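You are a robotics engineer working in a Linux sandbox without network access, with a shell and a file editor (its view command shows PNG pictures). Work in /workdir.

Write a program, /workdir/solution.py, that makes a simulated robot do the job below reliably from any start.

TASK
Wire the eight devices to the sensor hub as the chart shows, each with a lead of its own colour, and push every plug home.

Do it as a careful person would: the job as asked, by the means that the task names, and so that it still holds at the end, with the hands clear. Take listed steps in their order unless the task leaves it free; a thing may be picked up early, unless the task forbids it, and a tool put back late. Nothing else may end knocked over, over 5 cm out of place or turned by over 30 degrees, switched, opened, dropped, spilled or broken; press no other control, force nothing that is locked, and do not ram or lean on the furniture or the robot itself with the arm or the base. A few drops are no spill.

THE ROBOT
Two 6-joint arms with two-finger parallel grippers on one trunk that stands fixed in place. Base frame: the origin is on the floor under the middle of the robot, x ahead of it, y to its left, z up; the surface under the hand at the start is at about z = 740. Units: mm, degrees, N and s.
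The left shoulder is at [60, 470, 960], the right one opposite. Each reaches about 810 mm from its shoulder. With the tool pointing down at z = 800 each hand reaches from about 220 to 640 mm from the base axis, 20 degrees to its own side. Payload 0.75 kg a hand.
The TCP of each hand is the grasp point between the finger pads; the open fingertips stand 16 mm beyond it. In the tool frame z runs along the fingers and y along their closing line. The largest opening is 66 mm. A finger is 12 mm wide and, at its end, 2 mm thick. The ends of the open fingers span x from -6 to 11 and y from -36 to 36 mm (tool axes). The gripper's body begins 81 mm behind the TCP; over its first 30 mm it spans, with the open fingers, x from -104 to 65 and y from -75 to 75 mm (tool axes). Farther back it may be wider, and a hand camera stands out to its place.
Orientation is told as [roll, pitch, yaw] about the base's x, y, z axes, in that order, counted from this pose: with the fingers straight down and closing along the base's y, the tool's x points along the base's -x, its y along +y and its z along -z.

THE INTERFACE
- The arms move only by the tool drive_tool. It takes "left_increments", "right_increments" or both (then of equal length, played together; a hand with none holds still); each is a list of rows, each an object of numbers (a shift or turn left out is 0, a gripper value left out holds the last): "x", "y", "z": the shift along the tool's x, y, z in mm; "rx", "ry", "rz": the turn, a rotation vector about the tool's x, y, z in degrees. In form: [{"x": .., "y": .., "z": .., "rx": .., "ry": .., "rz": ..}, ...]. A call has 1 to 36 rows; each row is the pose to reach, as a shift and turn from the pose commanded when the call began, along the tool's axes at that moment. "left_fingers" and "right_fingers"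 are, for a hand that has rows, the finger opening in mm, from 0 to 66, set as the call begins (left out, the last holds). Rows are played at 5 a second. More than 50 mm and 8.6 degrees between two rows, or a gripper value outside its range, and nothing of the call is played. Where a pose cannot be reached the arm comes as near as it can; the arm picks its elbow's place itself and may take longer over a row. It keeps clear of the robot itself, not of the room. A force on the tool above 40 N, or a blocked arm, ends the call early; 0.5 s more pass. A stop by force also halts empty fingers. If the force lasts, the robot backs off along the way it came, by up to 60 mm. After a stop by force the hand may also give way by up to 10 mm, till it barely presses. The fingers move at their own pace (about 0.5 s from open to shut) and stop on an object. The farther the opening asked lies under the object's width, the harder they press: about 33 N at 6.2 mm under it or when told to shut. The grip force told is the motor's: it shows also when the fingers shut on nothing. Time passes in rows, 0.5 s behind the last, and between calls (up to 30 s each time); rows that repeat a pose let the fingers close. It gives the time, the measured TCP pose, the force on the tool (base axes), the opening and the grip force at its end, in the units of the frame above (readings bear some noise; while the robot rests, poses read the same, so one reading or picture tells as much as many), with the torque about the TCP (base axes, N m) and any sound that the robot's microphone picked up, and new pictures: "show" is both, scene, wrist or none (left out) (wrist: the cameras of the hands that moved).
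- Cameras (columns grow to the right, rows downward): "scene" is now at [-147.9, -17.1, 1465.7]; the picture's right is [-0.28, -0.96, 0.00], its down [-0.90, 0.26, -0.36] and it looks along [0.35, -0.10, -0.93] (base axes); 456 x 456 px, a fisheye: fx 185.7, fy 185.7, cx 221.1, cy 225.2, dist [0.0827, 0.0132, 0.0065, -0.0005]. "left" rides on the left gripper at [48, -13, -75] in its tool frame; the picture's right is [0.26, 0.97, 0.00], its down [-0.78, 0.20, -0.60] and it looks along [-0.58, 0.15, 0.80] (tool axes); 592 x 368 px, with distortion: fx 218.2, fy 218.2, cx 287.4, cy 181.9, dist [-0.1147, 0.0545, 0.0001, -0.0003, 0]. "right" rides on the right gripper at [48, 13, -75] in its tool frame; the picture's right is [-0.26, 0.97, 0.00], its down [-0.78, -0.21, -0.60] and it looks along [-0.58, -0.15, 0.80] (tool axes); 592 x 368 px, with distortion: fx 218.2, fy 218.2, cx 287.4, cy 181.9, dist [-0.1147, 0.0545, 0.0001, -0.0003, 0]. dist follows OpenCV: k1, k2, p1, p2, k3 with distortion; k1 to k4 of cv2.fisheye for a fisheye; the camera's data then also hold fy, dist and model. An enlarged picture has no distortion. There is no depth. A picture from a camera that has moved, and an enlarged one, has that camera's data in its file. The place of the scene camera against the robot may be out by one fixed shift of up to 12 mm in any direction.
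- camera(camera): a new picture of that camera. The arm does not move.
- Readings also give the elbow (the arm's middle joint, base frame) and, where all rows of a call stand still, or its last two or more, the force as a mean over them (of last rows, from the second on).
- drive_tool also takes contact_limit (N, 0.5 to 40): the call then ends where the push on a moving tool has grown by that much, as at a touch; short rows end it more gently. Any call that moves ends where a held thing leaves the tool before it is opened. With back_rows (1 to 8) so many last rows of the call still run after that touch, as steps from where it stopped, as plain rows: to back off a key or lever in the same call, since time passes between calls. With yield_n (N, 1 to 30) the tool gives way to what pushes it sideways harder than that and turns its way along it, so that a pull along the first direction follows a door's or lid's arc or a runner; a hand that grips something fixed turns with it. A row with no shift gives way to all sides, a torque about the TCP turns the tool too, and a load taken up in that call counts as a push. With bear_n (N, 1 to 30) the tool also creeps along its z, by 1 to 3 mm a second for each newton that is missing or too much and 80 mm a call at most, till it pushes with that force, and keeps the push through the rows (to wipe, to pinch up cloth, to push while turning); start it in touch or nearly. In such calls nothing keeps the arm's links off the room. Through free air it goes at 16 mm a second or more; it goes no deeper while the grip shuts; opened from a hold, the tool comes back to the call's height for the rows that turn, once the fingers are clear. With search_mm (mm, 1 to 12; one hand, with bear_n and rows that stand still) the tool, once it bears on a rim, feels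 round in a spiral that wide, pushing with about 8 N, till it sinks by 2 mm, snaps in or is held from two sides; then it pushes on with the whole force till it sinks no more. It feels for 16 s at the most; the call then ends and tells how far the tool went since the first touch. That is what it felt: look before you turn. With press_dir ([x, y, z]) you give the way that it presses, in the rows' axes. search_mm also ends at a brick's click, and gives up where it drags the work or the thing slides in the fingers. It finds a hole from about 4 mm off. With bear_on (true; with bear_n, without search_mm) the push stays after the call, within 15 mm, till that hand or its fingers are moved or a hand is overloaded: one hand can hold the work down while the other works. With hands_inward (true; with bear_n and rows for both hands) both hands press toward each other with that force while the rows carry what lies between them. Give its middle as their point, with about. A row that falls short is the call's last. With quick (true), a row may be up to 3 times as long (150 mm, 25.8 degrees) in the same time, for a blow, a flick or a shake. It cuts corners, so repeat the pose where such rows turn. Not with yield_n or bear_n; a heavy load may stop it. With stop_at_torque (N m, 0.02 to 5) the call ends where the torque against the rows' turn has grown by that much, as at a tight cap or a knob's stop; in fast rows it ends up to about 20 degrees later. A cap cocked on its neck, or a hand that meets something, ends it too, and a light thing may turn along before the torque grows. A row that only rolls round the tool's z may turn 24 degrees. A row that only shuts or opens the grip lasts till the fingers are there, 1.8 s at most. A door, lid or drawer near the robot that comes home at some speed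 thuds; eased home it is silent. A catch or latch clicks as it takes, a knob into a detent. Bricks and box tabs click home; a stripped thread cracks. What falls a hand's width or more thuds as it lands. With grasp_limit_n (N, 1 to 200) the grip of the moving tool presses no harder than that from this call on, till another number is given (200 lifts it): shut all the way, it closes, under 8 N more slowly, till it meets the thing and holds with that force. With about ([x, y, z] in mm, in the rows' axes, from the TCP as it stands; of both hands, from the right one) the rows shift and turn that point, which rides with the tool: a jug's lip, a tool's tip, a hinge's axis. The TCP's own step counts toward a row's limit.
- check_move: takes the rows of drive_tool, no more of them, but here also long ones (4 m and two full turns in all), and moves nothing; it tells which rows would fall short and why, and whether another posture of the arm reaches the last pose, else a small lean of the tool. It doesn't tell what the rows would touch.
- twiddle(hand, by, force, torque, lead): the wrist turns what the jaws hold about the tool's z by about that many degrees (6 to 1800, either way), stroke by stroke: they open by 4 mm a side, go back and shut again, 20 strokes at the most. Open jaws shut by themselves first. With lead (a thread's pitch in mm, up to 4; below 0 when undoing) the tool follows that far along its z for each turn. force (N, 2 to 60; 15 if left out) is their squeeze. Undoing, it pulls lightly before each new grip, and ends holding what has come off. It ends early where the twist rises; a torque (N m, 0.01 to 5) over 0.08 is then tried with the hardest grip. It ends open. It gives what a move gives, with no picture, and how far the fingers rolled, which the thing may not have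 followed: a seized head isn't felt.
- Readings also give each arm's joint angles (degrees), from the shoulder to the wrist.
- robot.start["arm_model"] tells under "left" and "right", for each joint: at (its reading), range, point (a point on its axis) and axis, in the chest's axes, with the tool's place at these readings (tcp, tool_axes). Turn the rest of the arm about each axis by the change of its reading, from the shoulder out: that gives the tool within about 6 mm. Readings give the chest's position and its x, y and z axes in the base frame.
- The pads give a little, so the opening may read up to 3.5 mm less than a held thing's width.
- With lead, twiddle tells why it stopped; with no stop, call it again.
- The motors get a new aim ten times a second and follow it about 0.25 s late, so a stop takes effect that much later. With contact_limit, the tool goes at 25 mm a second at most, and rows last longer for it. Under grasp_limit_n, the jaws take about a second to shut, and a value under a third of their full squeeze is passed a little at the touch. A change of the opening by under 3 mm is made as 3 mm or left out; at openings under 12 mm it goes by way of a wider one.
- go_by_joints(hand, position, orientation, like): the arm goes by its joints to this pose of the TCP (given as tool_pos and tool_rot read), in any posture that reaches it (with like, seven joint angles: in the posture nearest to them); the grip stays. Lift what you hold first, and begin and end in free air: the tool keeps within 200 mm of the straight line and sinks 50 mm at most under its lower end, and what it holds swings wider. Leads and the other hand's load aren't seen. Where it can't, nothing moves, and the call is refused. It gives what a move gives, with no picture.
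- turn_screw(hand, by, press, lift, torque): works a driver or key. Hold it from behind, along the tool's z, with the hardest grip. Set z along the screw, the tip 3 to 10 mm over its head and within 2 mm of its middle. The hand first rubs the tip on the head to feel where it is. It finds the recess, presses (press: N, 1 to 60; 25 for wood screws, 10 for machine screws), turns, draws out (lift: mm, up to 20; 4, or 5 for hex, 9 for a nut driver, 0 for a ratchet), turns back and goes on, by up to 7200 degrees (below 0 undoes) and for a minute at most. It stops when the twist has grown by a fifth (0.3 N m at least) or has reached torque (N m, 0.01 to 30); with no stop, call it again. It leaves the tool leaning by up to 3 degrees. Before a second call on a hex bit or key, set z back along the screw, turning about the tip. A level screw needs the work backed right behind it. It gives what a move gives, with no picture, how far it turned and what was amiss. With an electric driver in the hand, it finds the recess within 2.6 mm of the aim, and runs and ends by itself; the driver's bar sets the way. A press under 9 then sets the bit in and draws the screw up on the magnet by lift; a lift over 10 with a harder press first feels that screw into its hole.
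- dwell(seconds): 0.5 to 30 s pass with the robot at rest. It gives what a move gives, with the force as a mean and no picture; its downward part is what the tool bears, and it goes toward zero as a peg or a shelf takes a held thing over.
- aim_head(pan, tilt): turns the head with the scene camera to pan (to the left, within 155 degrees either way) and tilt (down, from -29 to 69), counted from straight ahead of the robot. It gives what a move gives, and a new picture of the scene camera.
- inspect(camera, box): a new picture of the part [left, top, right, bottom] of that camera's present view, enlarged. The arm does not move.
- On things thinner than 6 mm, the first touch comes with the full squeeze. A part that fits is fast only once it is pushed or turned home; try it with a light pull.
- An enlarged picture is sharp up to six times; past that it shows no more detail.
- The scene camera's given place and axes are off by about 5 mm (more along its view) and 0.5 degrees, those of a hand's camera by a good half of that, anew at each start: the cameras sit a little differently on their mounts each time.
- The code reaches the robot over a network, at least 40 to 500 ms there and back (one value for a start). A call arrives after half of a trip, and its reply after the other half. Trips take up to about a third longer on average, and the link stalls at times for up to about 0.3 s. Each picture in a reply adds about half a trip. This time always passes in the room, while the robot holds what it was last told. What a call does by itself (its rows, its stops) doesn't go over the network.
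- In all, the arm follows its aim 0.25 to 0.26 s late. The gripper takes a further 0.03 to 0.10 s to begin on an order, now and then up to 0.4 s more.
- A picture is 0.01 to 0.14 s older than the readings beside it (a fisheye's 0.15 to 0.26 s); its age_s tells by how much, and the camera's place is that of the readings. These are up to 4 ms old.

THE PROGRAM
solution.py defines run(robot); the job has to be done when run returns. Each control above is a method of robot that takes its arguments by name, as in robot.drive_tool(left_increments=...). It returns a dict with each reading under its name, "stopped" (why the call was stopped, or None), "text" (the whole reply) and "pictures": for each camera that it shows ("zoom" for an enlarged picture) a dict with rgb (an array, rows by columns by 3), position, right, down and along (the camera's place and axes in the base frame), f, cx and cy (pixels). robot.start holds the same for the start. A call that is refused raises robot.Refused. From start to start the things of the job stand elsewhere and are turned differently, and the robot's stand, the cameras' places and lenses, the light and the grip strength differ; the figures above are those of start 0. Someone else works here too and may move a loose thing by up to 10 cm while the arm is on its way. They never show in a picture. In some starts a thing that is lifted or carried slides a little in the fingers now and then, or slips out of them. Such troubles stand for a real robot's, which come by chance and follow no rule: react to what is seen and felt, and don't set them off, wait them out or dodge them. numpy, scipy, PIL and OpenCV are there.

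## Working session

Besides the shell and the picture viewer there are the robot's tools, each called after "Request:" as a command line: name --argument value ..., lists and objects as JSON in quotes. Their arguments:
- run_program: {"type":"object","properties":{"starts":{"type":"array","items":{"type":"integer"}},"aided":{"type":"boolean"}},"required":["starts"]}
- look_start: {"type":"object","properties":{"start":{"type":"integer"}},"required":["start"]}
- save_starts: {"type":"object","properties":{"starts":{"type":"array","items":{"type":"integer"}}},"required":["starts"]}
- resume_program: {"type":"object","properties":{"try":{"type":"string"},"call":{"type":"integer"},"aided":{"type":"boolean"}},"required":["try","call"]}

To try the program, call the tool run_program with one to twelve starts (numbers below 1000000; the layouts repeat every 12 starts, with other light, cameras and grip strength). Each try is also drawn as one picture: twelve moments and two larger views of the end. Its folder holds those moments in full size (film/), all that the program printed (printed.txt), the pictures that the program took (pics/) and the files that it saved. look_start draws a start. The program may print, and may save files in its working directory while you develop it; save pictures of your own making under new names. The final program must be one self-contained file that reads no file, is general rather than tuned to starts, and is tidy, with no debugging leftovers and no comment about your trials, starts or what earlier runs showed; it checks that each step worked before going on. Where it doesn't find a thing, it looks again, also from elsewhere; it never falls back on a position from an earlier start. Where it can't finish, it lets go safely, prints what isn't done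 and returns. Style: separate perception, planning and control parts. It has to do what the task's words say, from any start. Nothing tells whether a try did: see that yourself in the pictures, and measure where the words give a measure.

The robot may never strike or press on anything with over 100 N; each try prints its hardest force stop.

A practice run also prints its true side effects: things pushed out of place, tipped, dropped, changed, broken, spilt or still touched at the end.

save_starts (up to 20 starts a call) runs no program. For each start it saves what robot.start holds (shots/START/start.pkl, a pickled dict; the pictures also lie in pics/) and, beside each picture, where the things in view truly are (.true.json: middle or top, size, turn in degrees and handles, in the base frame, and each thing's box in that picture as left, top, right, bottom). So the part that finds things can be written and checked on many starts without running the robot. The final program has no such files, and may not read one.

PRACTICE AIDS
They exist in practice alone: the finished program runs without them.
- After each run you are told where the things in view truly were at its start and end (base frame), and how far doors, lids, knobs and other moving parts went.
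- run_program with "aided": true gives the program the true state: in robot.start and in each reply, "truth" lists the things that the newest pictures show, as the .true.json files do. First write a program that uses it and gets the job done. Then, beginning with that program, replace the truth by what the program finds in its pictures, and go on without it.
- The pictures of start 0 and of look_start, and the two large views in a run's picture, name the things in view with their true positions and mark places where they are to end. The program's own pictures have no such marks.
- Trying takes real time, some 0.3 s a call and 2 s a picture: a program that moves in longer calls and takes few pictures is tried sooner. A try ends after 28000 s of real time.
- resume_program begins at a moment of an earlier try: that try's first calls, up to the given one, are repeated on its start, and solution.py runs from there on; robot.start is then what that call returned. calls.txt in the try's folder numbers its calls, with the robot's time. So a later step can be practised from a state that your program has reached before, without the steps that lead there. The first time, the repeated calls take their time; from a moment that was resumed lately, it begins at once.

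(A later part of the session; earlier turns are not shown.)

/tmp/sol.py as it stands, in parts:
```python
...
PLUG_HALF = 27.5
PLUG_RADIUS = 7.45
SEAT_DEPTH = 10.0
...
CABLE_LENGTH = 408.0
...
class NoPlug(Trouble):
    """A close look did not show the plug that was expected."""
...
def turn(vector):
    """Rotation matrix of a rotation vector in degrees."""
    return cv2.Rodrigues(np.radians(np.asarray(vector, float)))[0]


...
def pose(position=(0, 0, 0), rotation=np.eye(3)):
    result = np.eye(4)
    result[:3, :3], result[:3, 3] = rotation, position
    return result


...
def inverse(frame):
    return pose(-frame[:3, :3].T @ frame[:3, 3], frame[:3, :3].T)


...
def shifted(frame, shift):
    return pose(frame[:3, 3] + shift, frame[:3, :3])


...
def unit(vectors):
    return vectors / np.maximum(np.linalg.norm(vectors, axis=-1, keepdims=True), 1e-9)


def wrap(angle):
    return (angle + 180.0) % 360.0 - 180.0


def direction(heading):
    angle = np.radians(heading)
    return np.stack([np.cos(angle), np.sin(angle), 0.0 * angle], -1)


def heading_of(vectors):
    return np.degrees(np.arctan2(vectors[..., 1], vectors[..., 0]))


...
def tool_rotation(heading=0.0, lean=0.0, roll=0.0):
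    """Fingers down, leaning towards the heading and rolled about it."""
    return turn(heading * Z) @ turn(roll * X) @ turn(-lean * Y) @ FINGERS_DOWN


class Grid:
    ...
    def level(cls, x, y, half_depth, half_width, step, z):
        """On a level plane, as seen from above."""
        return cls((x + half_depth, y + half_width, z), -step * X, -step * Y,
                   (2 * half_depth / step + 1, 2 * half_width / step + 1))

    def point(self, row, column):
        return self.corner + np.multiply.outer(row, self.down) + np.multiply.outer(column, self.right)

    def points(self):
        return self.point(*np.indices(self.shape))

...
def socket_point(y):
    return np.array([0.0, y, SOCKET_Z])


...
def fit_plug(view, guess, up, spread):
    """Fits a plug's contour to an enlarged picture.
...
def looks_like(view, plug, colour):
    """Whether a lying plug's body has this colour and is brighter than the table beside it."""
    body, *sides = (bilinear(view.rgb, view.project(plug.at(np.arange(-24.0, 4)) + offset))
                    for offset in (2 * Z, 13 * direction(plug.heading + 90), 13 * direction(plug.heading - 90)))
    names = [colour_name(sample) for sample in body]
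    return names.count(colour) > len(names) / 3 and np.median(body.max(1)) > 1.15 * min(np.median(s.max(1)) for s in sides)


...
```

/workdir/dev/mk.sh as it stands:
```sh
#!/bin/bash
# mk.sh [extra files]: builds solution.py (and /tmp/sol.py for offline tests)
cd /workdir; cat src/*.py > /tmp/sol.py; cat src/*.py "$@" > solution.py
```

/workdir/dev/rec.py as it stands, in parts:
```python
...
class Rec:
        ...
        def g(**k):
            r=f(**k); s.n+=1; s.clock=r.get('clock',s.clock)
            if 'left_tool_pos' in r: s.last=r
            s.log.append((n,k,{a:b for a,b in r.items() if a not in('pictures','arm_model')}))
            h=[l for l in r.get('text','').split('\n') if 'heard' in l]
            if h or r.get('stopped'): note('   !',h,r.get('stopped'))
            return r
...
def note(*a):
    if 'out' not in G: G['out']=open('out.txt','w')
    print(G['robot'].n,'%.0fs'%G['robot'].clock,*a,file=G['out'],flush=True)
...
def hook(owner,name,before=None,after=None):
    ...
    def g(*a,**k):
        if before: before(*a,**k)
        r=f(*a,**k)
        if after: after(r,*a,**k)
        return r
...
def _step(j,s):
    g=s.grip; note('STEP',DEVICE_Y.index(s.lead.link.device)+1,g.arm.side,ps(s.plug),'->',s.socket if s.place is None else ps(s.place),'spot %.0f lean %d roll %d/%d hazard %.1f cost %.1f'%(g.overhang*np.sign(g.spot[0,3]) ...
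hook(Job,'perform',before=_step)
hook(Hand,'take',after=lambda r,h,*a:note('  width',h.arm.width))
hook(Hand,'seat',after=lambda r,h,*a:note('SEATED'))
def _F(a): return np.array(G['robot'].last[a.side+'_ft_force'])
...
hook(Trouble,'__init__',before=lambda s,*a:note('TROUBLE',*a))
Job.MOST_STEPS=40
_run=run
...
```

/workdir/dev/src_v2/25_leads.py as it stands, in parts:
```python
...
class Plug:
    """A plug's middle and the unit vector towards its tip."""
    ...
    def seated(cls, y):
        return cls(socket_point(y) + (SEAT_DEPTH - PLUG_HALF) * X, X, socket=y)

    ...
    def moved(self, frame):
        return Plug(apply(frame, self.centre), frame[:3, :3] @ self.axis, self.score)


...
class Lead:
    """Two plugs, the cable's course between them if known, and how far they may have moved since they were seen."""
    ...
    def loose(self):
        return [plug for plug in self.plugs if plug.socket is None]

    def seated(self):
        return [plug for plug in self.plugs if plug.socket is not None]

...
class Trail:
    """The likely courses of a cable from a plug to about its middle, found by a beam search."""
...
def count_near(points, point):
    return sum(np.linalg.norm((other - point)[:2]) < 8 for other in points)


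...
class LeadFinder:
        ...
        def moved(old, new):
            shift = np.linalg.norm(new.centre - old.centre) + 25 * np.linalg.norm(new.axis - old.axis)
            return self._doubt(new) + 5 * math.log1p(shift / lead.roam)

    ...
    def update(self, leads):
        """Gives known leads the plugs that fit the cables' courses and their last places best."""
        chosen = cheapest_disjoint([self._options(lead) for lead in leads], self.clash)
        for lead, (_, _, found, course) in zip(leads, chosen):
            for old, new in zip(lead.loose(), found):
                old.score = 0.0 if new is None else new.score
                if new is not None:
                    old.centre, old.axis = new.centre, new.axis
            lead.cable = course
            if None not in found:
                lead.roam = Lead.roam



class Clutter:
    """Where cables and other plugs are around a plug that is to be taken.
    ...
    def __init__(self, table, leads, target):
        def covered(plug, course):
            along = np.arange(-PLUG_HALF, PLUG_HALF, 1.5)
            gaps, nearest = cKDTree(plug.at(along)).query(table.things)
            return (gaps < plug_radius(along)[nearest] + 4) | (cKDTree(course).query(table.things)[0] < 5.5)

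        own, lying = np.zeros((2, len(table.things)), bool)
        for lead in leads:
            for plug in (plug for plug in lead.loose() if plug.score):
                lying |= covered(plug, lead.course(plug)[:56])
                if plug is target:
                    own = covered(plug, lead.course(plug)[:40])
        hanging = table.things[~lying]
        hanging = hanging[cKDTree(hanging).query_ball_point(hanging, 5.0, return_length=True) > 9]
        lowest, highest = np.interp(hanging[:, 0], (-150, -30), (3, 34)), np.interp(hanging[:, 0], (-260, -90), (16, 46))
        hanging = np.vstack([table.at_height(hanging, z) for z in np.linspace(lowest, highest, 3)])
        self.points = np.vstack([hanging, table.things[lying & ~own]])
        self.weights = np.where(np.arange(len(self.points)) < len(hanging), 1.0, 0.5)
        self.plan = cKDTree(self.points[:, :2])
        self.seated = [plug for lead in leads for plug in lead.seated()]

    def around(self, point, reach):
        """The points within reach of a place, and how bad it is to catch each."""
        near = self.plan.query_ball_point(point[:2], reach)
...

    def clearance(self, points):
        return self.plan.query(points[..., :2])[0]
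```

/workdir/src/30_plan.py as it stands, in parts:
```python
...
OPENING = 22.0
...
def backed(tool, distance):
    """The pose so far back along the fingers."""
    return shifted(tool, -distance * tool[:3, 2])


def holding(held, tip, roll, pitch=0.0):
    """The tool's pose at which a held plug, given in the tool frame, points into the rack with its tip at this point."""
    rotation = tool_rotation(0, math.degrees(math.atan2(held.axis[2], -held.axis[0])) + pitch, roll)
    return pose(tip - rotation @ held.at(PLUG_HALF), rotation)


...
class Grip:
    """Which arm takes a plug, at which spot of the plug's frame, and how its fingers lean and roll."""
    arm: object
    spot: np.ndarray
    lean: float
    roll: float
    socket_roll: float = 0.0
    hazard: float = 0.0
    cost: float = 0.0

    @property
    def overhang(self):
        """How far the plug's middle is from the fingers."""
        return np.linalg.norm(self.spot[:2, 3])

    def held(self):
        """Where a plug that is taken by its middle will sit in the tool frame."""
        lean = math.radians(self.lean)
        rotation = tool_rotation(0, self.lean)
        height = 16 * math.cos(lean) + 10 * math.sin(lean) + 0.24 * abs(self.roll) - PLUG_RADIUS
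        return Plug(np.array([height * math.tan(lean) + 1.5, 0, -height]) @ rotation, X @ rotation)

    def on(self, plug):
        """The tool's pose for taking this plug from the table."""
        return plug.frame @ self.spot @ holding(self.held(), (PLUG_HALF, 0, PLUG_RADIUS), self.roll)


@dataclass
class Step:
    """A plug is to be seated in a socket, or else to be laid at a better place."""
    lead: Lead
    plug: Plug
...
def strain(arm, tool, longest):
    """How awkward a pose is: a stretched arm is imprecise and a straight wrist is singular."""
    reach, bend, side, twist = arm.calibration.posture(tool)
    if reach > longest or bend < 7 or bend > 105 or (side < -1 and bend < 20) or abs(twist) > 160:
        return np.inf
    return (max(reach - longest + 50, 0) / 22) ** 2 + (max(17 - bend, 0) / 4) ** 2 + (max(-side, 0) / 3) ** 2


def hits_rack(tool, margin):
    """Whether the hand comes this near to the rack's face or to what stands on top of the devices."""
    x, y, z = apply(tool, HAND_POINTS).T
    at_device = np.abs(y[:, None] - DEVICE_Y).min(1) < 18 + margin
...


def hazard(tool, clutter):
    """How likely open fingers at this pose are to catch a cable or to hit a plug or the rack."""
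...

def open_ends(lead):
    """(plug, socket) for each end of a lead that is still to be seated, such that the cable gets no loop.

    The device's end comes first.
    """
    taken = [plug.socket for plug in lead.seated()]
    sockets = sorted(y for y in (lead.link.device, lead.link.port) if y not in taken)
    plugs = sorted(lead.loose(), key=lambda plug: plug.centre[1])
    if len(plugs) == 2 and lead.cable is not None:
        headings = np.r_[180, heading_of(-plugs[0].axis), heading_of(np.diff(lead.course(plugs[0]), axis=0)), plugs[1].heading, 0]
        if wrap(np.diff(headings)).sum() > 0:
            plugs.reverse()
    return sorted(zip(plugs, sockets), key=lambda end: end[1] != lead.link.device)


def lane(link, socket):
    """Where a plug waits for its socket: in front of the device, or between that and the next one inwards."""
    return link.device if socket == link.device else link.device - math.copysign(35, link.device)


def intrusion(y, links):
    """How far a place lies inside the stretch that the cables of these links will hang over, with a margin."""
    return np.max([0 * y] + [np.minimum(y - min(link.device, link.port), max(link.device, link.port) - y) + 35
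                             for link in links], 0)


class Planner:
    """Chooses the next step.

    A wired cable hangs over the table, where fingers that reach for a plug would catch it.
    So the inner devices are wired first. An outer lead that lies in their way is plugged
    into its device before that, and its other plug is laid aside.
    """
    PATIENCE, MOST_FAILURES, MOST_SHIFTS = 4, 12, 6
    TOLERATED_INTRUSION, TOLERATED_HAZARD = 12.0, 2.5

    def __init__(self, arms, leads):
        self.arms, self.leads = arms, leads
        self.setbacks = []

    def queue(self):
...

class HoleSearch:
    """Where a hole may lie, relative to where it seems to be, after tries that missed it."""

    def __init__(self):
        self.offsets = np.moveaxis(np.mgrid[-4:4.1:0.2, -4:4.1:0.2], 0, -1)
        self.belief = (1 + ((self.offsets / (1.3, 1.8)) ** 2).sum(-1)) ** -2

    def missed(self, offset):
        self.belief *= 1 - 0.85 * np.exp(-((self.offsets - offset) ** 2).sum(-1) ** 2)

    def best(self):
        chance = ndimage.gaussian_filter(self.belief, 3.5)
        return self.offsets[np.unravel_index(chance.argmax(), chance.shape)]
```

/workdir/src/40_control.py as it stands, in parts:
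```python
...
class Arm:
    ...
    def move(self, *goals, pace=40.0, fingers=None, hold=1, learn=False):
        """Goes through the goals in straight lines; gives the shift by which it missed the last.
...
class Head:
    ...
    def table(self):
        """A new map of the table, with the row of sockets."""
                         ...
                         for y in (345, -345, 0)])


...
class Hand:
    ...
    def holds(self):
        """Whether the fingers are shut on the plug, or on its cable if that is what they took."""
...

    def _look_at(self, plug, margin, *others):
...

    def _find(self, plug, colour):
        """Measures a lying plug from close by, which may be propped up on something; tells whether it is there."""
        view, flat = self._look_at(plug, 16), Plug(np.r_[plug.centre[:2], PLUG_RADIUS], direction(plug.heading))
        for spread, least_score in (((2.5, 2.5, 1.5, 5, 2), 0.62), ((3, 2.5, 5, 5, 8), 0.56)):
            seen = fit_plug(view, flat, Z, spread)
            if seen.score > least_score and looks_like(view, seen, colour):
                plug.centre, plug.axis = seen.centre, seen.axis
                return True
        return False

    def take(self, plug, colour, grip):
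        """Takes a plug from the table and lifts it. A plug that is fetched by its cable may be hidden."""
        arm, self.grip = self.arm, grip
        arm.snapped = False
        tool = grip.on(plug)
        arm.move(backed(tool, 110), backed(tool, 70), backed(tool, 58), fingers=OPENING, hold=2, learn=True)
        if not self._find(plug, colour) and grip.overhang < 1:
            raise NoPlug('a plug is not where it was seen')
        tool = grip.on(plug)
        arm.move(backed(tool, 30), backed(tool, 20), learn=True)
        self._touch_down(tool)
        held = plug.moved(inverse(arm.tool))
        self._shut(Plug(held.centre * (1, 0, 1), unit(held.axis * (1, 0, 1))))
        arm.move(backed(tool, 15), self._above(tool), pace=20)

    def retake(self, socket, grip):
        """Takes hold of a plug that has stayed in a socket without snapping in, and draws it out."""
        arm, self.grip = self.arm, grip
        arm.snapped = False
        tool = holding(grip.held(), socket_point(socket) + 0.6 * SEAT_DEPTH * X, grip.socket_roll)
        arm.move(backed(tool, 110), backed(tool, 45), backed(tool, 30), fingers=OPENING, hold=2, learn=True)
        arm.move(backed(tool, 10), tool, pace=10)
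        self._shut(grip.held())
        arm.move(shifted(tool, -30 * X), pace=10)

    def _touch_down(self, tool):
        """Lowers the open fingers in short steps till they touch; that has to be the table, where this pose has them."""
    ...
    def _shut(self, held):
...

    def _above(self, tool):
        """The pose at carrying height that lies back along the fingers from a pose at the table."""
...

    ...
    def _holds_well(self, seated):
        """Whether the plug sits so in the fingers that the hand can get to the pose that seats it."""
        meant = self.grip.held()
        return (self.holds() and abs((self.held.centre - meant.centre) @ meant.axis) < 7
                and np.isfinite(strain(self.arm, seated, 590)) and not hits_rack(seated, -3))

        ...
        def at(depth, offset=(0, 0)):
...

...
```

```bash
cd /workdir && cp -r src dev/src_v3 && python - <<'E'
import re
p='src/30_plan.py'; s=open(p).read()
def rep(a,b):
    global s
    assert s.count(a)==1,(s.count(a),a)
    s=s.replace(a,b)
rep('''    """Which arm takes a plug, at which spot of the plug's frame, and how its fingers lean and roll."""
    arm: object
    spot: np.ndarray
    lean: float
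''','''    """Which arm takes a plug, at which spot of the plug's frame, and how its fingers lean and roll.

    A plug that lies under something is drawn back so far before it is lifted.
    """
    arm: object
    spot: np.ndarray
    draw: float
    lean: float
''')
rep('''        return plug.frame @ self.spot @ holding(self.held(), (PLUG_HALF, 0, PLUG_RADIUS), self.roll)

''','''        return plug.frame @ self.spot @ holding(self.held(), (PLUG_HALF, 0, PLUG_RADIUS), self.roll)

    def pull(self, plug):
        """The shift that draws this plug out."""
        return -self.draw * (plug.frame @ self.spot)[:3, 0]

''')
rep('''def holding(held, tip, roll, pitch=0.0):
    """The tool's pose at which a held plug, given in the tool frame, points into the rack with its tip at this point."""
    rotation = tool_rotation(0, math.degrees(math.atan2(held.axis[2], -held.axis[0])) + pitch, roll)
''','''def lean_for(held):
    """How far the fingers lean when a held plug, given in the tool frame, is level."""
    return math.degrees(math.atan2(held.axis[2], -held.axis[0]))


def holding(held, tip, roll, pitch=0.0):
    """The tool's pose at which a held plug points into the rack with its tip at this point."""
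    rotation = tool_rotation(0, lean_for(held) + pitch, roll)
''')
a=s.index('def open_ends'); b=s.index('class HoleSearch')
s=s[:a]+'''def open_ends(lead):
    """(plug, socket) for each end of a lead that is still to be seated, such that the cable gets no loop."""
    taken = [plug.socket for plug in lead.seated()]
    sockets = sorted(y for y in (lead.link.device, lead.link.port) if y not in taken)
    plugs = sorted(lead.loose(), key=lambda plug: plug.centre[1])
    if len(plugs) == 2 and lead.cable is not None:
        headings = np.r_[180, heading_of(-plugs[0].axis), heading_of(np.diff(lead.course(plugs[0]), axis=0)), plugs[1].heading, 0]
        if wrap(np.diff(headings)).sum() > 0:
            plugs.reverse()
    return list(zip(plugs, sockets))


def handholds(lead, plug, clutter):
    """(spot, draw) for each place at which a plug can be taken, first its middle, last far along its cable."""
    course = lead.course(plug)
    line = np.vstack([plug.at(np.arange(PLUG_HALF, -PLUG_HALF, -Trail.STRIDE)), course])
    covered = Trail.STRIDE * np.flatnonzero(clutter.covers(line))
    spots = [(pose(along * X), PLUG_HALF - along) for along in (0, 11, -9, -22)]
    spots += [(inverse(plug.frame) @ pose((*course[k, :2], 0), turn(heading_of(course[k - 2] - course[k + 2]) * Z)),
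               2 * PLUG_HALF + Trail.STRIDE * k) for k in (3, 6, 10, 15, 20, 27) if k + 2 < len(course)]
    return [(spot, max(covered[covered < from_tip] + 10, default=0.0)) for spot, from_tip in spots]


def intrusion(y, links):
    """How far a place lies inside the stretch that the cables of these links will hang over, or too near to it."""
    return np.max([0 * y] + [np.minimum(y - min(link.device, link.port), max(link.device, link.port) - y) + 28
                             for link in links], 0)


def in_way(lead, of):
    """Whether a loose plug of the lead lies where another lead's cable will hang."""
    return any(intrusion(plug.centre[1], [of.link]) for plug in lead.loose())


class Planner:
    """Chooses the next step.

    A wired cable hangs over the table, where fingers that reach for a plug would catch it.
    So the inner devices are wired first, and the other leads are laid aside before that.
    """
    PATIENCE, MOST_FAILURES, MOST_SHIFTS = 4, 12, 5
    LANE_WIDTH, LANE_LEEWAY = 43.0, 15.0

    def __init__(self, arms, leads):
        self.arms, self.leads = arms, leads
        self.setbacks = []

    def queue(self):
        """The unfinished leads in the order in which they are to be wired."""
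        def urgency(lead):
            return lead.failures // self.PATIENCE, len(lead.loose())

        queue = sorted((lead for lead in self.leads if lead.loose() and lead.failures < self.MOST_FAILURES),
                       key=lambda lead: (urgency(lead), abs(lead.link.device), abs(lead.link.device - lead.link.port)))
        for k in range(len(queue) - 1):
            first, second = queue[k:k + 2]
            if urgency(first) == urgency(second) and in_way(second, first) and not in_way(first, second):
                queue[k:k + 2] = second, first
        return queue

    def next_step(self, table):
        """What to do next for the first lead of the queue, or None if none of its plugs can be taken."""
        queue = self.queue()
        for lead, plug, y, links in (*self._to_lay_aside(queue, 1), *self._to_lay_aside(queue, -1)):
            if plug.score and lead.shifts < self.MOST_SHIFTS and not queue[0].seated():
                step = self._shift(lead, plug, y, Clutter(table, self.leads, plug), links)
                if step and (step.place.centre[1] - plug.centre[1]) * np.sign(y) > 9 and step.grip.hazard < 4:
                    return step
        lead = queue[0]
        for plug, socket in sorted(open_ends(lead), key=lambda end: -abs(end[0].centre[1] - end[1])):
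            step = plug.score and self._advance(lead, plug, socket, Clutter(table, self.leads, plug))
            if step:
                return step
        return None

    def _to_lay_aside(self, queue, side):
        """(lead, plug, lane, links before it) for each plug on one side that has to make room, the outermost first.

        It lies in the way of those links, or in the lane of a plug that does.
        """
        shifts, last, crowded = [], -np.inf, False
        waiting = [lead for lead in queue[1:] if side * lead.link.device > 0 and not lead.seated() and lead.failures < self.PATIENCE]
        for lead in sorted(waiting, key=lambda lead: abs(lead.link.device)):
            links = [other.link for other in queue[:queue.index(lead)]]
            edge = max(side * y for link in links for y in (link.device, link.port)) + self.LANE_WIDTH
            for plug, _ in sorted(open_ends(lead), key=lambda end: side * end[1]):
                y, lane = side * plug.centre[1], max(edge, last + self.LANE_WIDTH)
                crowded = intrusion(plug.centre[1], links) > 0 or (crowded and y < lane - self.LANE_LEEWAY)
                last = lane if crowded else max(last, min(y, lane + self.LANE_LEEWAY))
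                if crowded:
                    shifts.insert(0, (lead, plug, side * lane, links))
        return shifts

    def _advance(self, lead, plug, socket, clutter):
        """Seats the plug, unless it is safer to fetch it out into the open first."""
        wiring, allowed = self._wiring(lead, plug, socket, clutter), 2.0 + 0.3 * lead.shifts
        if wiring and wiring.grip.hazard < allowed:
            return wiring
        shift = self._shift(lead, plug, lead.link.device, clutter, [])
        return wiring if wiring and (not shift or wiring.grip.hazard < shift.grip.hazard + allowed) else shift

    def _grips(self, plug, spot, draw, leans, clutter):
        """The ways in which a plug can be taken at a spot."""
        for arm, lean, roll in itertools.product(self.arms, leans, (0, -8, 8)):
            grip = Grip(arm, spot, draw, lean, roll)
            tool = grip.on(plug)
            drawn = [shifted(tool, share * grip.pull(plug) + 6 * Z) for share in (0.5, 1) if draw]
            grip.cost = max(strain(arm, at, 586) for at in [tool] + drawn) + (roll / 6) ** 2 + draw / 40
            if np.isfinite(grip.cost):
                grip.hazard = (hazard(tool, clutter) + sum(hazard(at, clutter) for at in drawn) / 4
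                               + 2 * count_near(self.setbacks, (plug.frame @ spot)[:3, 3]))
                grip.cost += grip.hazard
            if np.isfinite(grip.cost):
                yield grip

    def _wiring(self, lead, plug, socket, clutter):
        """The best way for one arm both to take the plug and to seat it, or None."""
        options = []
        for grip in self._grips(plug, *handholds(lead, plug, clutter)[0], (16, 19, 22, 25, 28, 32, 36), clutter):
            for roll in -grip.arm.sign * np.array([0, 8, 16, 23, 29, 35]):
                tool = holding(grip.held(), socket_point(socket) + SEAT_DEPTH * X, roll)
                cost = grip.cost + strain(grip.arm, tool, 570) + (roll / 25) ** 2 + ((grip.lean - 24) / 8) ** 2
                if np.isfinite(cost) and not hits_rack(tool, 2):
                    options.append(replace(grip, socket_roll=roll, cost=cost, hazard=max(grip.hazard, cost - 8)))
        best = min(options, key=lambda grip: grip.cost, default=None)
        return best and Step(lead, plug, best, socket=socket)

    def _shift(self, lead, plug, y, clutter, links):
        """The best way to take a plug, if need be by its cable, and to lay it at a free place near a lane, or None."""
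        grips = [replace(grip, cost=grip.cost + math.sqrt(grip.overhang) / 3 + ((grip.lean - 12) / 16) ** 2)
                 for spot, draw in handholds(lead, plug, clutter) for grip in self._grips(plug, spot, draw, (0, 10, 18, 26, 34), clutter)]
        places = self._places(lead, plug, y, clutter, links)
        options = [(grip.cost + cost + strain(arm, grip.on(place), 586), Step(lead, plug, grip, place=place))
                   for arm in self.arms for grip in sorted((g for g in grips if g.arm is arm), key=lambda g: g.cost)[:4]
                   for cost, place in places if not hits_rack(grip.on(place), 7)]
        return min((option for option in options if np.isfinite(option[0])), key=lambda option: option[0], default=(0, None))[1]

    @staticmethod
    def _places(lead, plug, y, clutter, links):
        """(cost, place) for the freest places near a lane, the best of each strip of the table.

        A cable that is pushed together springs back, so a plug is laid no nearer to its bight than it was.
        """
        centres = np.moveaxis(np.mgrid[-270:-59:10, -480:481:4, PLUG_RADIUS:PLUG_RADIUS + 1], 0, -1).reshape(-1, 3)
        course = lead.course(plug)
        bight = course[45] if len(course) > 45 else plug.centre - 200 * direction(np.clip(plug.heading, -30, 30))
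        axes = direction(np.clip(heading_of(centres - bight), -50, 50))
        gaps = clutter.clearance(centres + np.multiply.outer(np.arange(-28, 21, 8), axes)).min(0)
        slack = np.linalg.norm(plug.centre - bight) - np.linalg.norm(centres - bight, axis=1)
        costs = ((np.maximum(23 - gaps, 0) / 3.5) ** 2 + np.abs(centres[:, 1] - y) / 10 + ((centres[:, 0] + 115) / 55) ** 2
                 + np.maximum(slack, 0) / 12 + 3 * (np.linalg.norm(centres - plug.centre, axis=1) < 15)
                 + np.minimum(intrusion(centres[:, 1], links), 30) / 5)
        for anchor in lead.seated():
            span = np.linalg.norm(centres - PLUG_HALF * axes - anchor.at(-PLUG_HALF), axis=1)
            costs[span > CABLE_LENGTH - 70] = np.inf
        order = np.argsort(costs)
        best = order[np.unique(centres[order, 1] // 64, return_index=True)[1]]
        return [(costs[k], Plug(centres[k], axes[k])) for k in best]


'''+s[b:]
open(p,'w').write(s)

p='src/25_leads.py'; s=open(p).read()
rep('''        self.seated = [plug for lead in leads for plug in lead.seated()]
''','''        self.seated = [plug for lead in leads for plug in lead.seated()]
        bodies = [plug.at(np.arange(-PLUG_HALF, PLUG_HALF, 4)) + across * Y for plug in self.seated for across in (-5, 5)]
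        self.roof = cKDTree(np.vstack([hanging, *bodies])[:, :2])
''')
rep('''    def clearance(self, points):
        return self.plan.query(points[..., :2])[0]
''','''    def clearance(self, points):
        return self.plan.query(points[..., :2])[0]

    def covers(self, points):
        """Whether a seated plug or a hanging cable is above each of these points."""
        return self.roof.query(points[..., :2])[0] < 9
''')
s=s.replace('lead.roam = Lead.roam\n\n\n\n','lead.roam = Lead.roam\n\n\n')
open(p,'w').write(s)

p='src/40_control.py'; s=open(p).read()
a=s.index('    def _find(self'); b=s.index('    def retake(')
s=s[:a]+'''    def _find(self, plug, colour):
        """A lying plug as measured from close by, or None. It may be some way off, or propped up on something."""
        view, flat = self._look_at(plug, 20), Plug(np.r_[plug.centre[:2], PLUG_RADIUS], direction(plug.heading))
        best = None
        for spread in ((2.5, 2.5, 1.5, 5, 2), (6, 4.5, 1.5, 11, 2), (4, 3, 5, 6, 8)):
            seen = fit_plug(view, flat, Z, spread)
            if seen.score > (best.score + 0.02 if best else 0.57) and looks_like(view, seen, colour):
                best = seen
            if best and best.score > 0.72:
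                break
        return best

    def take(self, plug, colour, grip):
        """Takes a plug from the table and lifts it. A plug that is fetched by its cable may be hidden."""
        arm, self.grip = self.arm, grip
        arm.snapped = False
        tool = grip.on(plug)
        arm.move(backed(tool, 110), backed(tool, 70), backed(tool, 58), fingers=OPENING, hold=2, learn=True)
        seen = self._find(plug, colour)
        if seen:
            plug.centre, plug.axis = seen.centre, seen.axis if grip.overhang < PLUG_HALF else plug.axis
        elif grip.overhang < 1:
            raise NoPlug('a plug is not where it was seen')
        tool = grip.on(plug)
        arm.move(backed(tool, 30), backed(tool, 20), learn=True)
        self._touch_down(tool)
        held = plug.moved(inverse(arm.tool))
        self._shut(Plug(held.centre * (1, 0, 1), unit(held.axis * (1, 0, 1))))
        if grip.draw:
            plug.centre = plug.centre + grip.pull(plug)
            arm.move(shifted(tool, 6 * Z), shifted(grip.on(plug), 6 * Z), pace=8)
            tool = grip.on(plug)
        arm.move(backed(tool, 15), self._above(tool), pace=20)

'''+s[b:]
rep('''        return (self.holds() and abs((self.held.centre - meant.centre) @ meant.axis) < 7
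''','''        return (self.holds() and abs((self.held.centre - meant.centre) @ meant.axis) < 7 and lean_for(self.held) < self.grip.lean + 10
''')
open(p,'w').write(s)

p='dev/rec.py'; s=open(p).read()
rep("Job.MOST_STEPS=40","Job.MOST_STEPS=55")
rep("'spot %.0f lean %d roll %d/%d hazard %.1f cost %.1f'%(g.overhang*np.sign(g.spot[0,3]),","'spot %.0f draw %.0f lean %d roll %d/%d hazard %.1f cost %.1f'%(g.overhang*np.sign(g.spot[0,3]),g.draw,")
rep("hook(Hand,'seat',after","hook(Hand,'_sight',after=lambda r,h,*a:note('  held dlean %.1f'%(lean_for(h.held)-h.grip.lean),h.held.centre-h.grip.held().centre))\nhook(Hand,'seat',after")
open(p,'w').write(s)
E
bash dev/mk.sh && time python dev/mock2.py 0 12 2>&1 | cut -c1-900
```

```text
layout 0
S377>-110,452@0 L10/0/0 h0 c0 b29; S333>-110,408@0 L10/0/0 h0 c0 b33; S281>-110,368@0 L10/0/0 h0 c0 b36; S236>-110,324@0 L10/0/0 h0 c0 b38; S164>-110,280@0 L10/0/0 h0 c0 b43; S119>-110,236@0 L10/0/0 h0 c0 b46; S-388>-110,-436@0 R10/0/0 h0 c0 b18; S-344>-120,-396@0 R10/0/0 h0 c0 b17; S-278>-90,-352@0 R10/0/0 h0 c0 b24; S-238>-110,-308@0 R10/0/0 h0 c0 b24; W195 L25/0/0 h0 c0 b35; W126 L32/0/0 h0 c1 b37; W-265 R25/0/0 h0 c0 b20; W-126 R25/0/0 h0 c0 b30; W-195 R25/0/0 h0 c0 b27; W54 R25/0/35 h0 c2 b12; W-18 L28/0/35 h0 c5 b15; W265 L25/0/0 h0 c0 b27; W-54 R16/0/16 h0 c2 b15; W-335 R22/8/0 h0 c2 b15; W18 L25/0/35 h0 c2 b12; W335 L25/0/0 h0 c0 b20; W-90 R19/8/0 h0 c3 b14; W-405 R16/0/23 h0 c3 b12; W90 L25/0/16 h0 c0 b27; W405 L25/0/0 h0 c0 b14; 8 of 8 devices are wired.
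2029 456 10s

layout 1
S420>-70,452@0 L26/0/0 h0 c1 b17; S375>-60,412@0 L26/0/0 h0 c1 b21; S318>-100,364@0 L10/0/0 h0 c0 b29; S275>-110,324@0 L10/0/0 h0 c0 b34; S207>-80,280@0 L26/0/0 h0 c1 b27; S161>-70,236@0 L26/0/0 h0 c1 b32; S-421>-60,-436@22 R18/0/0 h0 c2 b16; S-376>-60,-396@22 R18/0/0 h0 c2 b19; S-278>-110,-348@0 R18/0/0 h0 c0 b30; S-235>-90,-308@0 R26/0/0 h0 c1 b33; W195 L25/0/0 h0 c0 b33; W126 L25/0/0 h0 c0 b41; S-184>-90,-264@43 R10/0/0 h0 c2 b38; W-126 R25/0/0 h0 c0 b38; W-265 R25/0/0 h0 c0 b23; W-195 R25/0/0 h0 c0 b30; W54 R28/0/35 h0 c4 b13; W-18 L28/0/35 h0 c3 b12; W265 L25/0/0 h0 c0 b25; W-54 R25/0/16 h0 c0 b26; W-335 R25/0/0 h0 c0 b16; W18 L25/0/29 h0 c2 b17; W335 L25/0/0 h0 c0 b19; W-90 R22/0/8 h0 c0 b16; W-405 R22/0/16 h0 c1 b15; W90 L25/0/8 h0 c0 b22; W405 L25/0/0 h0 c0 b13; 8 of 8 devices are wired.
2111 471 11s

layout 2
S389>-100,452@0 L18/0/0 h0 c0 b20; S344>-90,412@0 L26/0/0 h0 c1 b19; S299>-100,368@0 L10/0/0 h0 c0 b33; S248>-100,324@0 L10/0/0 h0 c0 b39; S189>-90,280@0 L10/0/0 h0 c0 b35; S146>-110,240@0 L10/0/0 h0 c0 b36; S-304>-110,-352@0 R10/0/0 h0 c0 b22; S-260>-120,-308@0 R10/0/0 h0 c0 b23; W195 L25/0/0 h0 c0 b34; W126 L25/8/8 h0 c2 b32; W-265 R25/0/0 h0 c0 b22; W-126 R25/0/0 h0 c0 b26; W-195 R25/0/0 h0 c0 b25; W54 R28/0/35 h0 c4 b13; W-18 L28/0/35 h0 c4 b13; W265 L25/0/0 h0 c0 b18; W-54 R16/0/23 h0 c2 b17; W-335 R22/8/0 h0 c2 b17; W18 L28/0/29 h0 c2 b16; W335 L25/0/0 h0 c0 b20; W90 L25/0/16 h0 c0 b23; W405 L25/0/0 h0 c0 b14; W-90 R25/0/8 h0 c0 b16; W-405 R16/0/23 h0 c2 b14; 8 of 8 devices are wired.
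1909 426 10s

layout 3
S422>-60,452@22 L18/0/0 h0 c2 b18; S384>-70,408@0 L18/0/0 h0 c0 b16; S332>-60,368@0 L26/0/0 h0 c1 b16; S287>-60,324@0 L26/0/0 h0 c1 b22; S203>-70,280@0 L18/0/0 h0 c0 b29; S156>-70,240@0 L18/0/0 h0 c0 b37; S-262>-110,-352@0 R10/0/0 h0 c0 b27; S-223>-110,-308@0 R10/0/0 h0 c0 b33; W195 L25/0/0 h0 c0 b35; W126 L32/0/0 h0 c2 b40; W-265 R25/0/0 h0 c0 b20; W-126 R25/0/0 h0 c0 b31; W-195 R25/0/0 h0 c0 b27; W54 R25/0/35 h0 c2 b12; W-18 L28/0/35 h0 c5 b15; W265 L25/0/0 h0 c0 b27; W-54 R25/0/8 h0 c0 b28; W-335 R25/0/0 h0 c0 b14; W18 L25/0/35 h0 c2 b12; W335 L25/0/0 h0 c0 b21; W-90 R16/0/8 h0 c1 b17; W-405 R16/0/23 h0 c2 b18; W90 L19/0/23 h0 c1 b15; W405 L19/0/23 h0 c1 b16; 8 of 8 devices are wired.
1906 426 11s

layout 4
S380>-120,452@0 L10/0/0 h0 c0 b28; S336>-120,412@0 L10/0/0 h0 c0 b32; S263>-100,368@0 L10/0/0 h0 c0 b32; S302>-100,324@0 L10/0/0 h0 c0 b33; S174>-110,280@0 L10/0/0 h0 c0 b37; S135>-110,236@0 L10/0/0 h0 c0 b40; S-409>-110,-436@0 R10/0/0 h0 c0 b21; S-364>-110,-392@0 R10/0/0 h0 c0 b24; S-245>-80,-352@9 R18/0/0 h0 c1 b22; S-199>-80,-308@0 R18/0/0 h0 c0 b26; W195 L25/0/0 h0 c0 b31; W126 L22/0/8 h2 c2 b35; W-265 R25/0/0 h0 c0 b22; W-126 R25/0/0 h0 c0 b37; W-195 R25/0/0 h0 c0 b29; W54 L32/0/16 h0 c3 b27; W-18 L28/0/35 h0 c4 b13; W265 L25/0/0 h0 c0 b26; W-54 R25/0/8 h0 c0 b23; W-335 R25/0/0 h0 c0 b16; W18 L28/0/29 h0 c2 b17; W335 L25/0/0 h0 c0 b20; W-90 R25/0/0 h0 c0 b15; W-405 R25/0/0 h0 c0 b11; W90 L25/0/16 h0 c0 b26; W405 L25/0/0 h0 c0 b14; 8 of 8 devices are wired.
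2041 456 10s

layout 5
S402>-110,452@0 L10/0/0 h0 c0 b23; S356>-110,408@0 L10/0/0 h0 c0 b26; S279>-70,368@0 L26/0/0 h0 c1 b20; S233>-70,324@0 L26/0/0 h0 c1 b26; S195>-80,280@0 L18/0/0 h0 c0 b30; S150>-90,240@0 L10/0/0 h0 c0 b42; S-406>-110,-436@0 R10/0/0 h0 c0 b20; S-361>-110,-392@0 R10/0/0 h0 c0 b23; S-281>-80,-352@9 R18/0/0 h0 c1 b20; S-238>-80,-308@0 R18/0/0 h0 c0 b24; W195 L25/0/0 h0 c0 b34; W126 L25/0/0 h0 c1 b43; W-265 R22/8/0 h0 c2 b16; W-126 R22/0/0 h0 c0 b16; W-195 R25/0/0 h0 c0 b27; W54 R28/0/29 h0 c2 b18; W-18 L28/0/35 h0 c3 b13; W265 L25/0/0 h0 c0 b26; W-54 R25/0/8 h0 c0 b21; W-335 R25/0/0 h0 c0 b14; W18 L25/0/29 h0 c2 b18; W335 L25/0/0 h0 c0 b19; W90 L25/0/8 h0 c0 b18; W405 L25/0/0 h0 c0 b13; W-90 R25/0/0 h0 c0 b15; W-405 R25/0/16 h0 c1 b11; 8 of 8 devices are wired.
2031 456 12s

layout 6
S384>-110,452@0 L10/0/0 h0 c0 b22; S339>-120,412@0 L10/0/0 h0 c0 b23; S294>-110,368@0 L10/0/0 h0 c0 b29; S249>-110,324@0 L10/0/0 h0 c0 b34; S210>-110,280@0 L18/0/0 h0 c0 b37; S170>-100,240@0 L10/0/0 h0 c0 b45; S-344>-110,-436@0 R10/0/0 h0 c0 b31; S-302>-100,-396@0 R18/0/0 h0 c0 b31; S-256>-100,-352@0 R10/0/0 h0 c0 b30; S-212>-100,-308@0 R10/0/0 h0 c0 b36; W195 L25/0/0 h0 c0 b24; W126 L25/0/8 h0 c0 b33; W-265 R25/0/0 h0 c0 b21; W-126 R25/0/0 h0 c0 b36; W-195 R25/0/0 h0 c0 b28; W54 R28/0/35 h0 c3 b11; W-18 L28/0/35 h0 c4 b14; W265 L25/0/0 h0 c0 b27; W-54 R25/0/8 h0 c0 b30; W-335 R25/0/0 h0 c0 b15; W18 L28/0/29 h0 c2 b17; W335 L25/0/0 h0 c0 b20; W-90 R25/0/0 h0 c0 b29; W-405 R25/0/0 h0 c0 b11; W90 L16/0/23 h0 c2 b15; W405 L25/8/0 h0 c2 b14; 8 of 8 devices are wired.
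2053 456 12s

layout 7
S410>-120,452@0 L10/0/0 h0 c0 b23; S363>-110,412@0 L10/0/0 h0 c0 b25; S272>-70,368@0 L18/0/0 h0 c0 b23; S228>-70,324@0 L18/0/0 h0 c0 b26; S165>-110,280@0 L26/0/0 h0 c1 b34; S123>-110,240@0 L18/0/0 h0 c0 b48; S-389>-110,-436@0 R10/0/0 h0 c0 b25; S-343>-110,-392@0 R10/0/0 h0 c0 b27; S-292>-120,-352@0 R10/0/0 h0 c0 b23; S-247>-110,-308@0 R10/0/0 h0 c0 b27; W195 L25/0/0 h0 c0 b35; W126 L32/0/0 h0 c1 b37; W-265 R25/0/0 h0 c0 b21; W-126 R25/0/0 h0 c0 b36; W-195 R25/0/0 h0 c0 b28; W54 R28/0/35 h0 c3 b11; W-18 L28/0/35 h0 c5 b15; W265 L25/0/0 h0 c0 b27; W-54 R25/0/8 h0 c0 b17; W-335 R25/0/0 h0 c0 b15; W18 L25/0/35 h0 c2 b12; W335 L25/0/0 h0 c0 b19; W-90 R25/0/0 h0 c0 b15; W-405 R25/0/0 h0 c1 b12; W90 L28/0/16 h0 c1 b14; W405 L25/0/0 h0 c1 b12; 8 of 8 devices are wired.
2045 456 11s

layout 8
S431>-70,452@0 L18/0/0 h0 c0 b15; S387>-90,408@0 L10/0/0 h0 c0 b26; S300>-70,368@0 L18/0/0 h0 c0 b19; S257>-80,324@0 L18/0/0 h0 c0 b21; S189>-120,280@0 L10/0/0 h0 c0 b37; S146>-110,236@0 L10/0/0 h0 c0 b40; S-260>-60,-352@22 R18/0/0 h0 c2 b21; S-214>-60,-308@0 R26/0/0 h0 c1 b16; W195 L25/0/0 h0 c0 b29; W126 L25/0/8 h0 c0 b32; W-265 R25/0/0 h0 c0 b21; W-126 R25/0/0 h0 c0 b32; W-195 R25/0/0 h0 c0 b28; W54 L28/0/23 h0 c1 b21; W-18 L28/0/35 h0 c4 b14; W265 L25/0/0 h0 c0 b27; W-54 R25/0/8 h0 c0 b21; W-335 R25/0/0 h0 c0 b15; W18 L22/0/35 h0 c3 b16; W335 L25/0/0 h0 c1 b13; W-90 R16/0/8 h0 c1 b18; W-405 R16/0/23 h0 c2 b18; W90 L16/0/23 h0 c2 b16; W405 L16/0/23 h0 c2 b18; 8 of 8 devices are wired.
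1911 426 8s

layout 9
S402>-110,452@0 L10/0/0 h0 c0 b21; S360>-110,408@0 L10/0/0 h0 c0 b22; S297>-120,368@0 L10/0/0 h0 c0 b27; S254>-120,324@0 L10/0/0 h0 c0 b28; S177>-110,280@0 L10/0/0 h0 c0 b44; S132>-110,236@9 L10/0/0 h3 c4 b47; S-281>-110,-320@0 R10/0/0 h0 c0 b23; S-320>-70,-348@0 R18/0/0 h0 c0 b16; S-236>-120,-308@0 R10/0/0 h0 c0 b26; W195 L25/0/0 h0 c0 b34; W126 L25/0/8 h0 c0 b34; W-265 R25/0/0 h0 c0 b18; W-126 R25/0/0 h0 c0 b23; W-195 R25/0/0 h0 c0 b24; W54 R28/0/35 h0 c3 b11; W-18 L28/0/35 h0 c5 b15; W265 L25/0/0 h0 c0 b27; W-54 R28/0/8 h0 c1 b14; W-335 R25/0/0 h0 c0 b15; W18 L22/0/35 h0 c3 b14; W335 L28/0/0 h0 c1 b13; W-90 R32/0/0 h0 c1 b18; W-405 R25/0/0 h0 c0 b12; W90 L19/0/23 h0 c2 b13; W405 L25/8/0 h0 c2 b15; 8 of 8 devices are wired.
1965 441 10s

layout 10
S278>-60,348@22 L18/0/0 h0 c2 b21; S242>-60,316@9 L18/0/0 h0 c1 b24; S170>-120,280@0 L10/0/0 h0 c0 b40; S122>-120,240@0 L10/0/0 h0 c0 b42; S-274>-80,-352@0 R10/0/0 h0 c0 b22; S-238>-120,-308@0 R10/0/0 h0 c0 b21; W195 L25/0/0 h0 c0 b33; W126 L25/0/8 h0 c0 b33; W-265 R25/0/0 h0 c0 b21; W-126 R25/0/0 h0 c0 b35; W-195 R25/0/0 h0 c0 b28; W54 R28/0/35 h0 c3 b11; W-18 L28/0/35 h0 c4 b14; W265 L25/0/0 h0 c0 b27; W-54 R16/0/16 h0 c2 b15; W-335 R22/8/0 h0 c2 b16; W18 L25/0/35 h0 c2 b12; W335 L25/0/0 h0 c0 b16; W90 L25/0/16 h0 c0 b19; W405 L19/0/23 h0 c1 b17; W-90 R16/0/8 h0 c2 b12; W-405 R25/0/0 h0 c0 b12; 8 of 8 devices are wired.
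1794 396 9s

layout 11
S284>-60,368@9 L18/0/0 h0 c1 b18; S254>-70,324@0 L18/0/0 h0 c0 b18; S164>-70,280@0 L18/0/0 h0 c0 b31; S120>-70,240@0 L18/0/0 h0 c0 b35; S-400>-60,-436@44 R10/0/0 h0 c2 b23; S-355>-60,-396@43 R10/0/0 h0 c2 b23; S-290>-60,-352@9 R18/0/0 h0 c1 b16; S-248>-70,-308@0 R18/0/0 h0 c0 b17; W195 L25/0/0 h0 c0 b34; W126 L25/0/0 h0 c0 b42; W-265 R25/0/0 h0 c0 b20; W-126 R25/0/0 h0 c0 b35; W-195 R25/0/0 h0 c0 b24; W54 R25/0/35 h0 c2 b12; W-18 L28/0/35 h0 c3 b13; W265 L25/0/0 h0 c0 b26; W-54 R19/0/8 h0 c1 b15; W-335 R25/8/0 h0 c2 b15; W18 L22/0/29 h0 c3 b14; W335 L25/0/0 h0 c1 b13; W-90 R22/8/0 h0 c2 b16; W-405 R22/8/0 h0 c2 b15; W90 L25/0/8 h0 c0 b26; W405 L25/0/0 h0 c1 b13; 8 of 8 devices are wired.
1912 426 9s
real	2m4.171s
user	2m4.097s
sys	0m0.181s
```

```bash
cd /workdir && bash dev/mk.sh dev/rec.py
```

```text
(no output)
```

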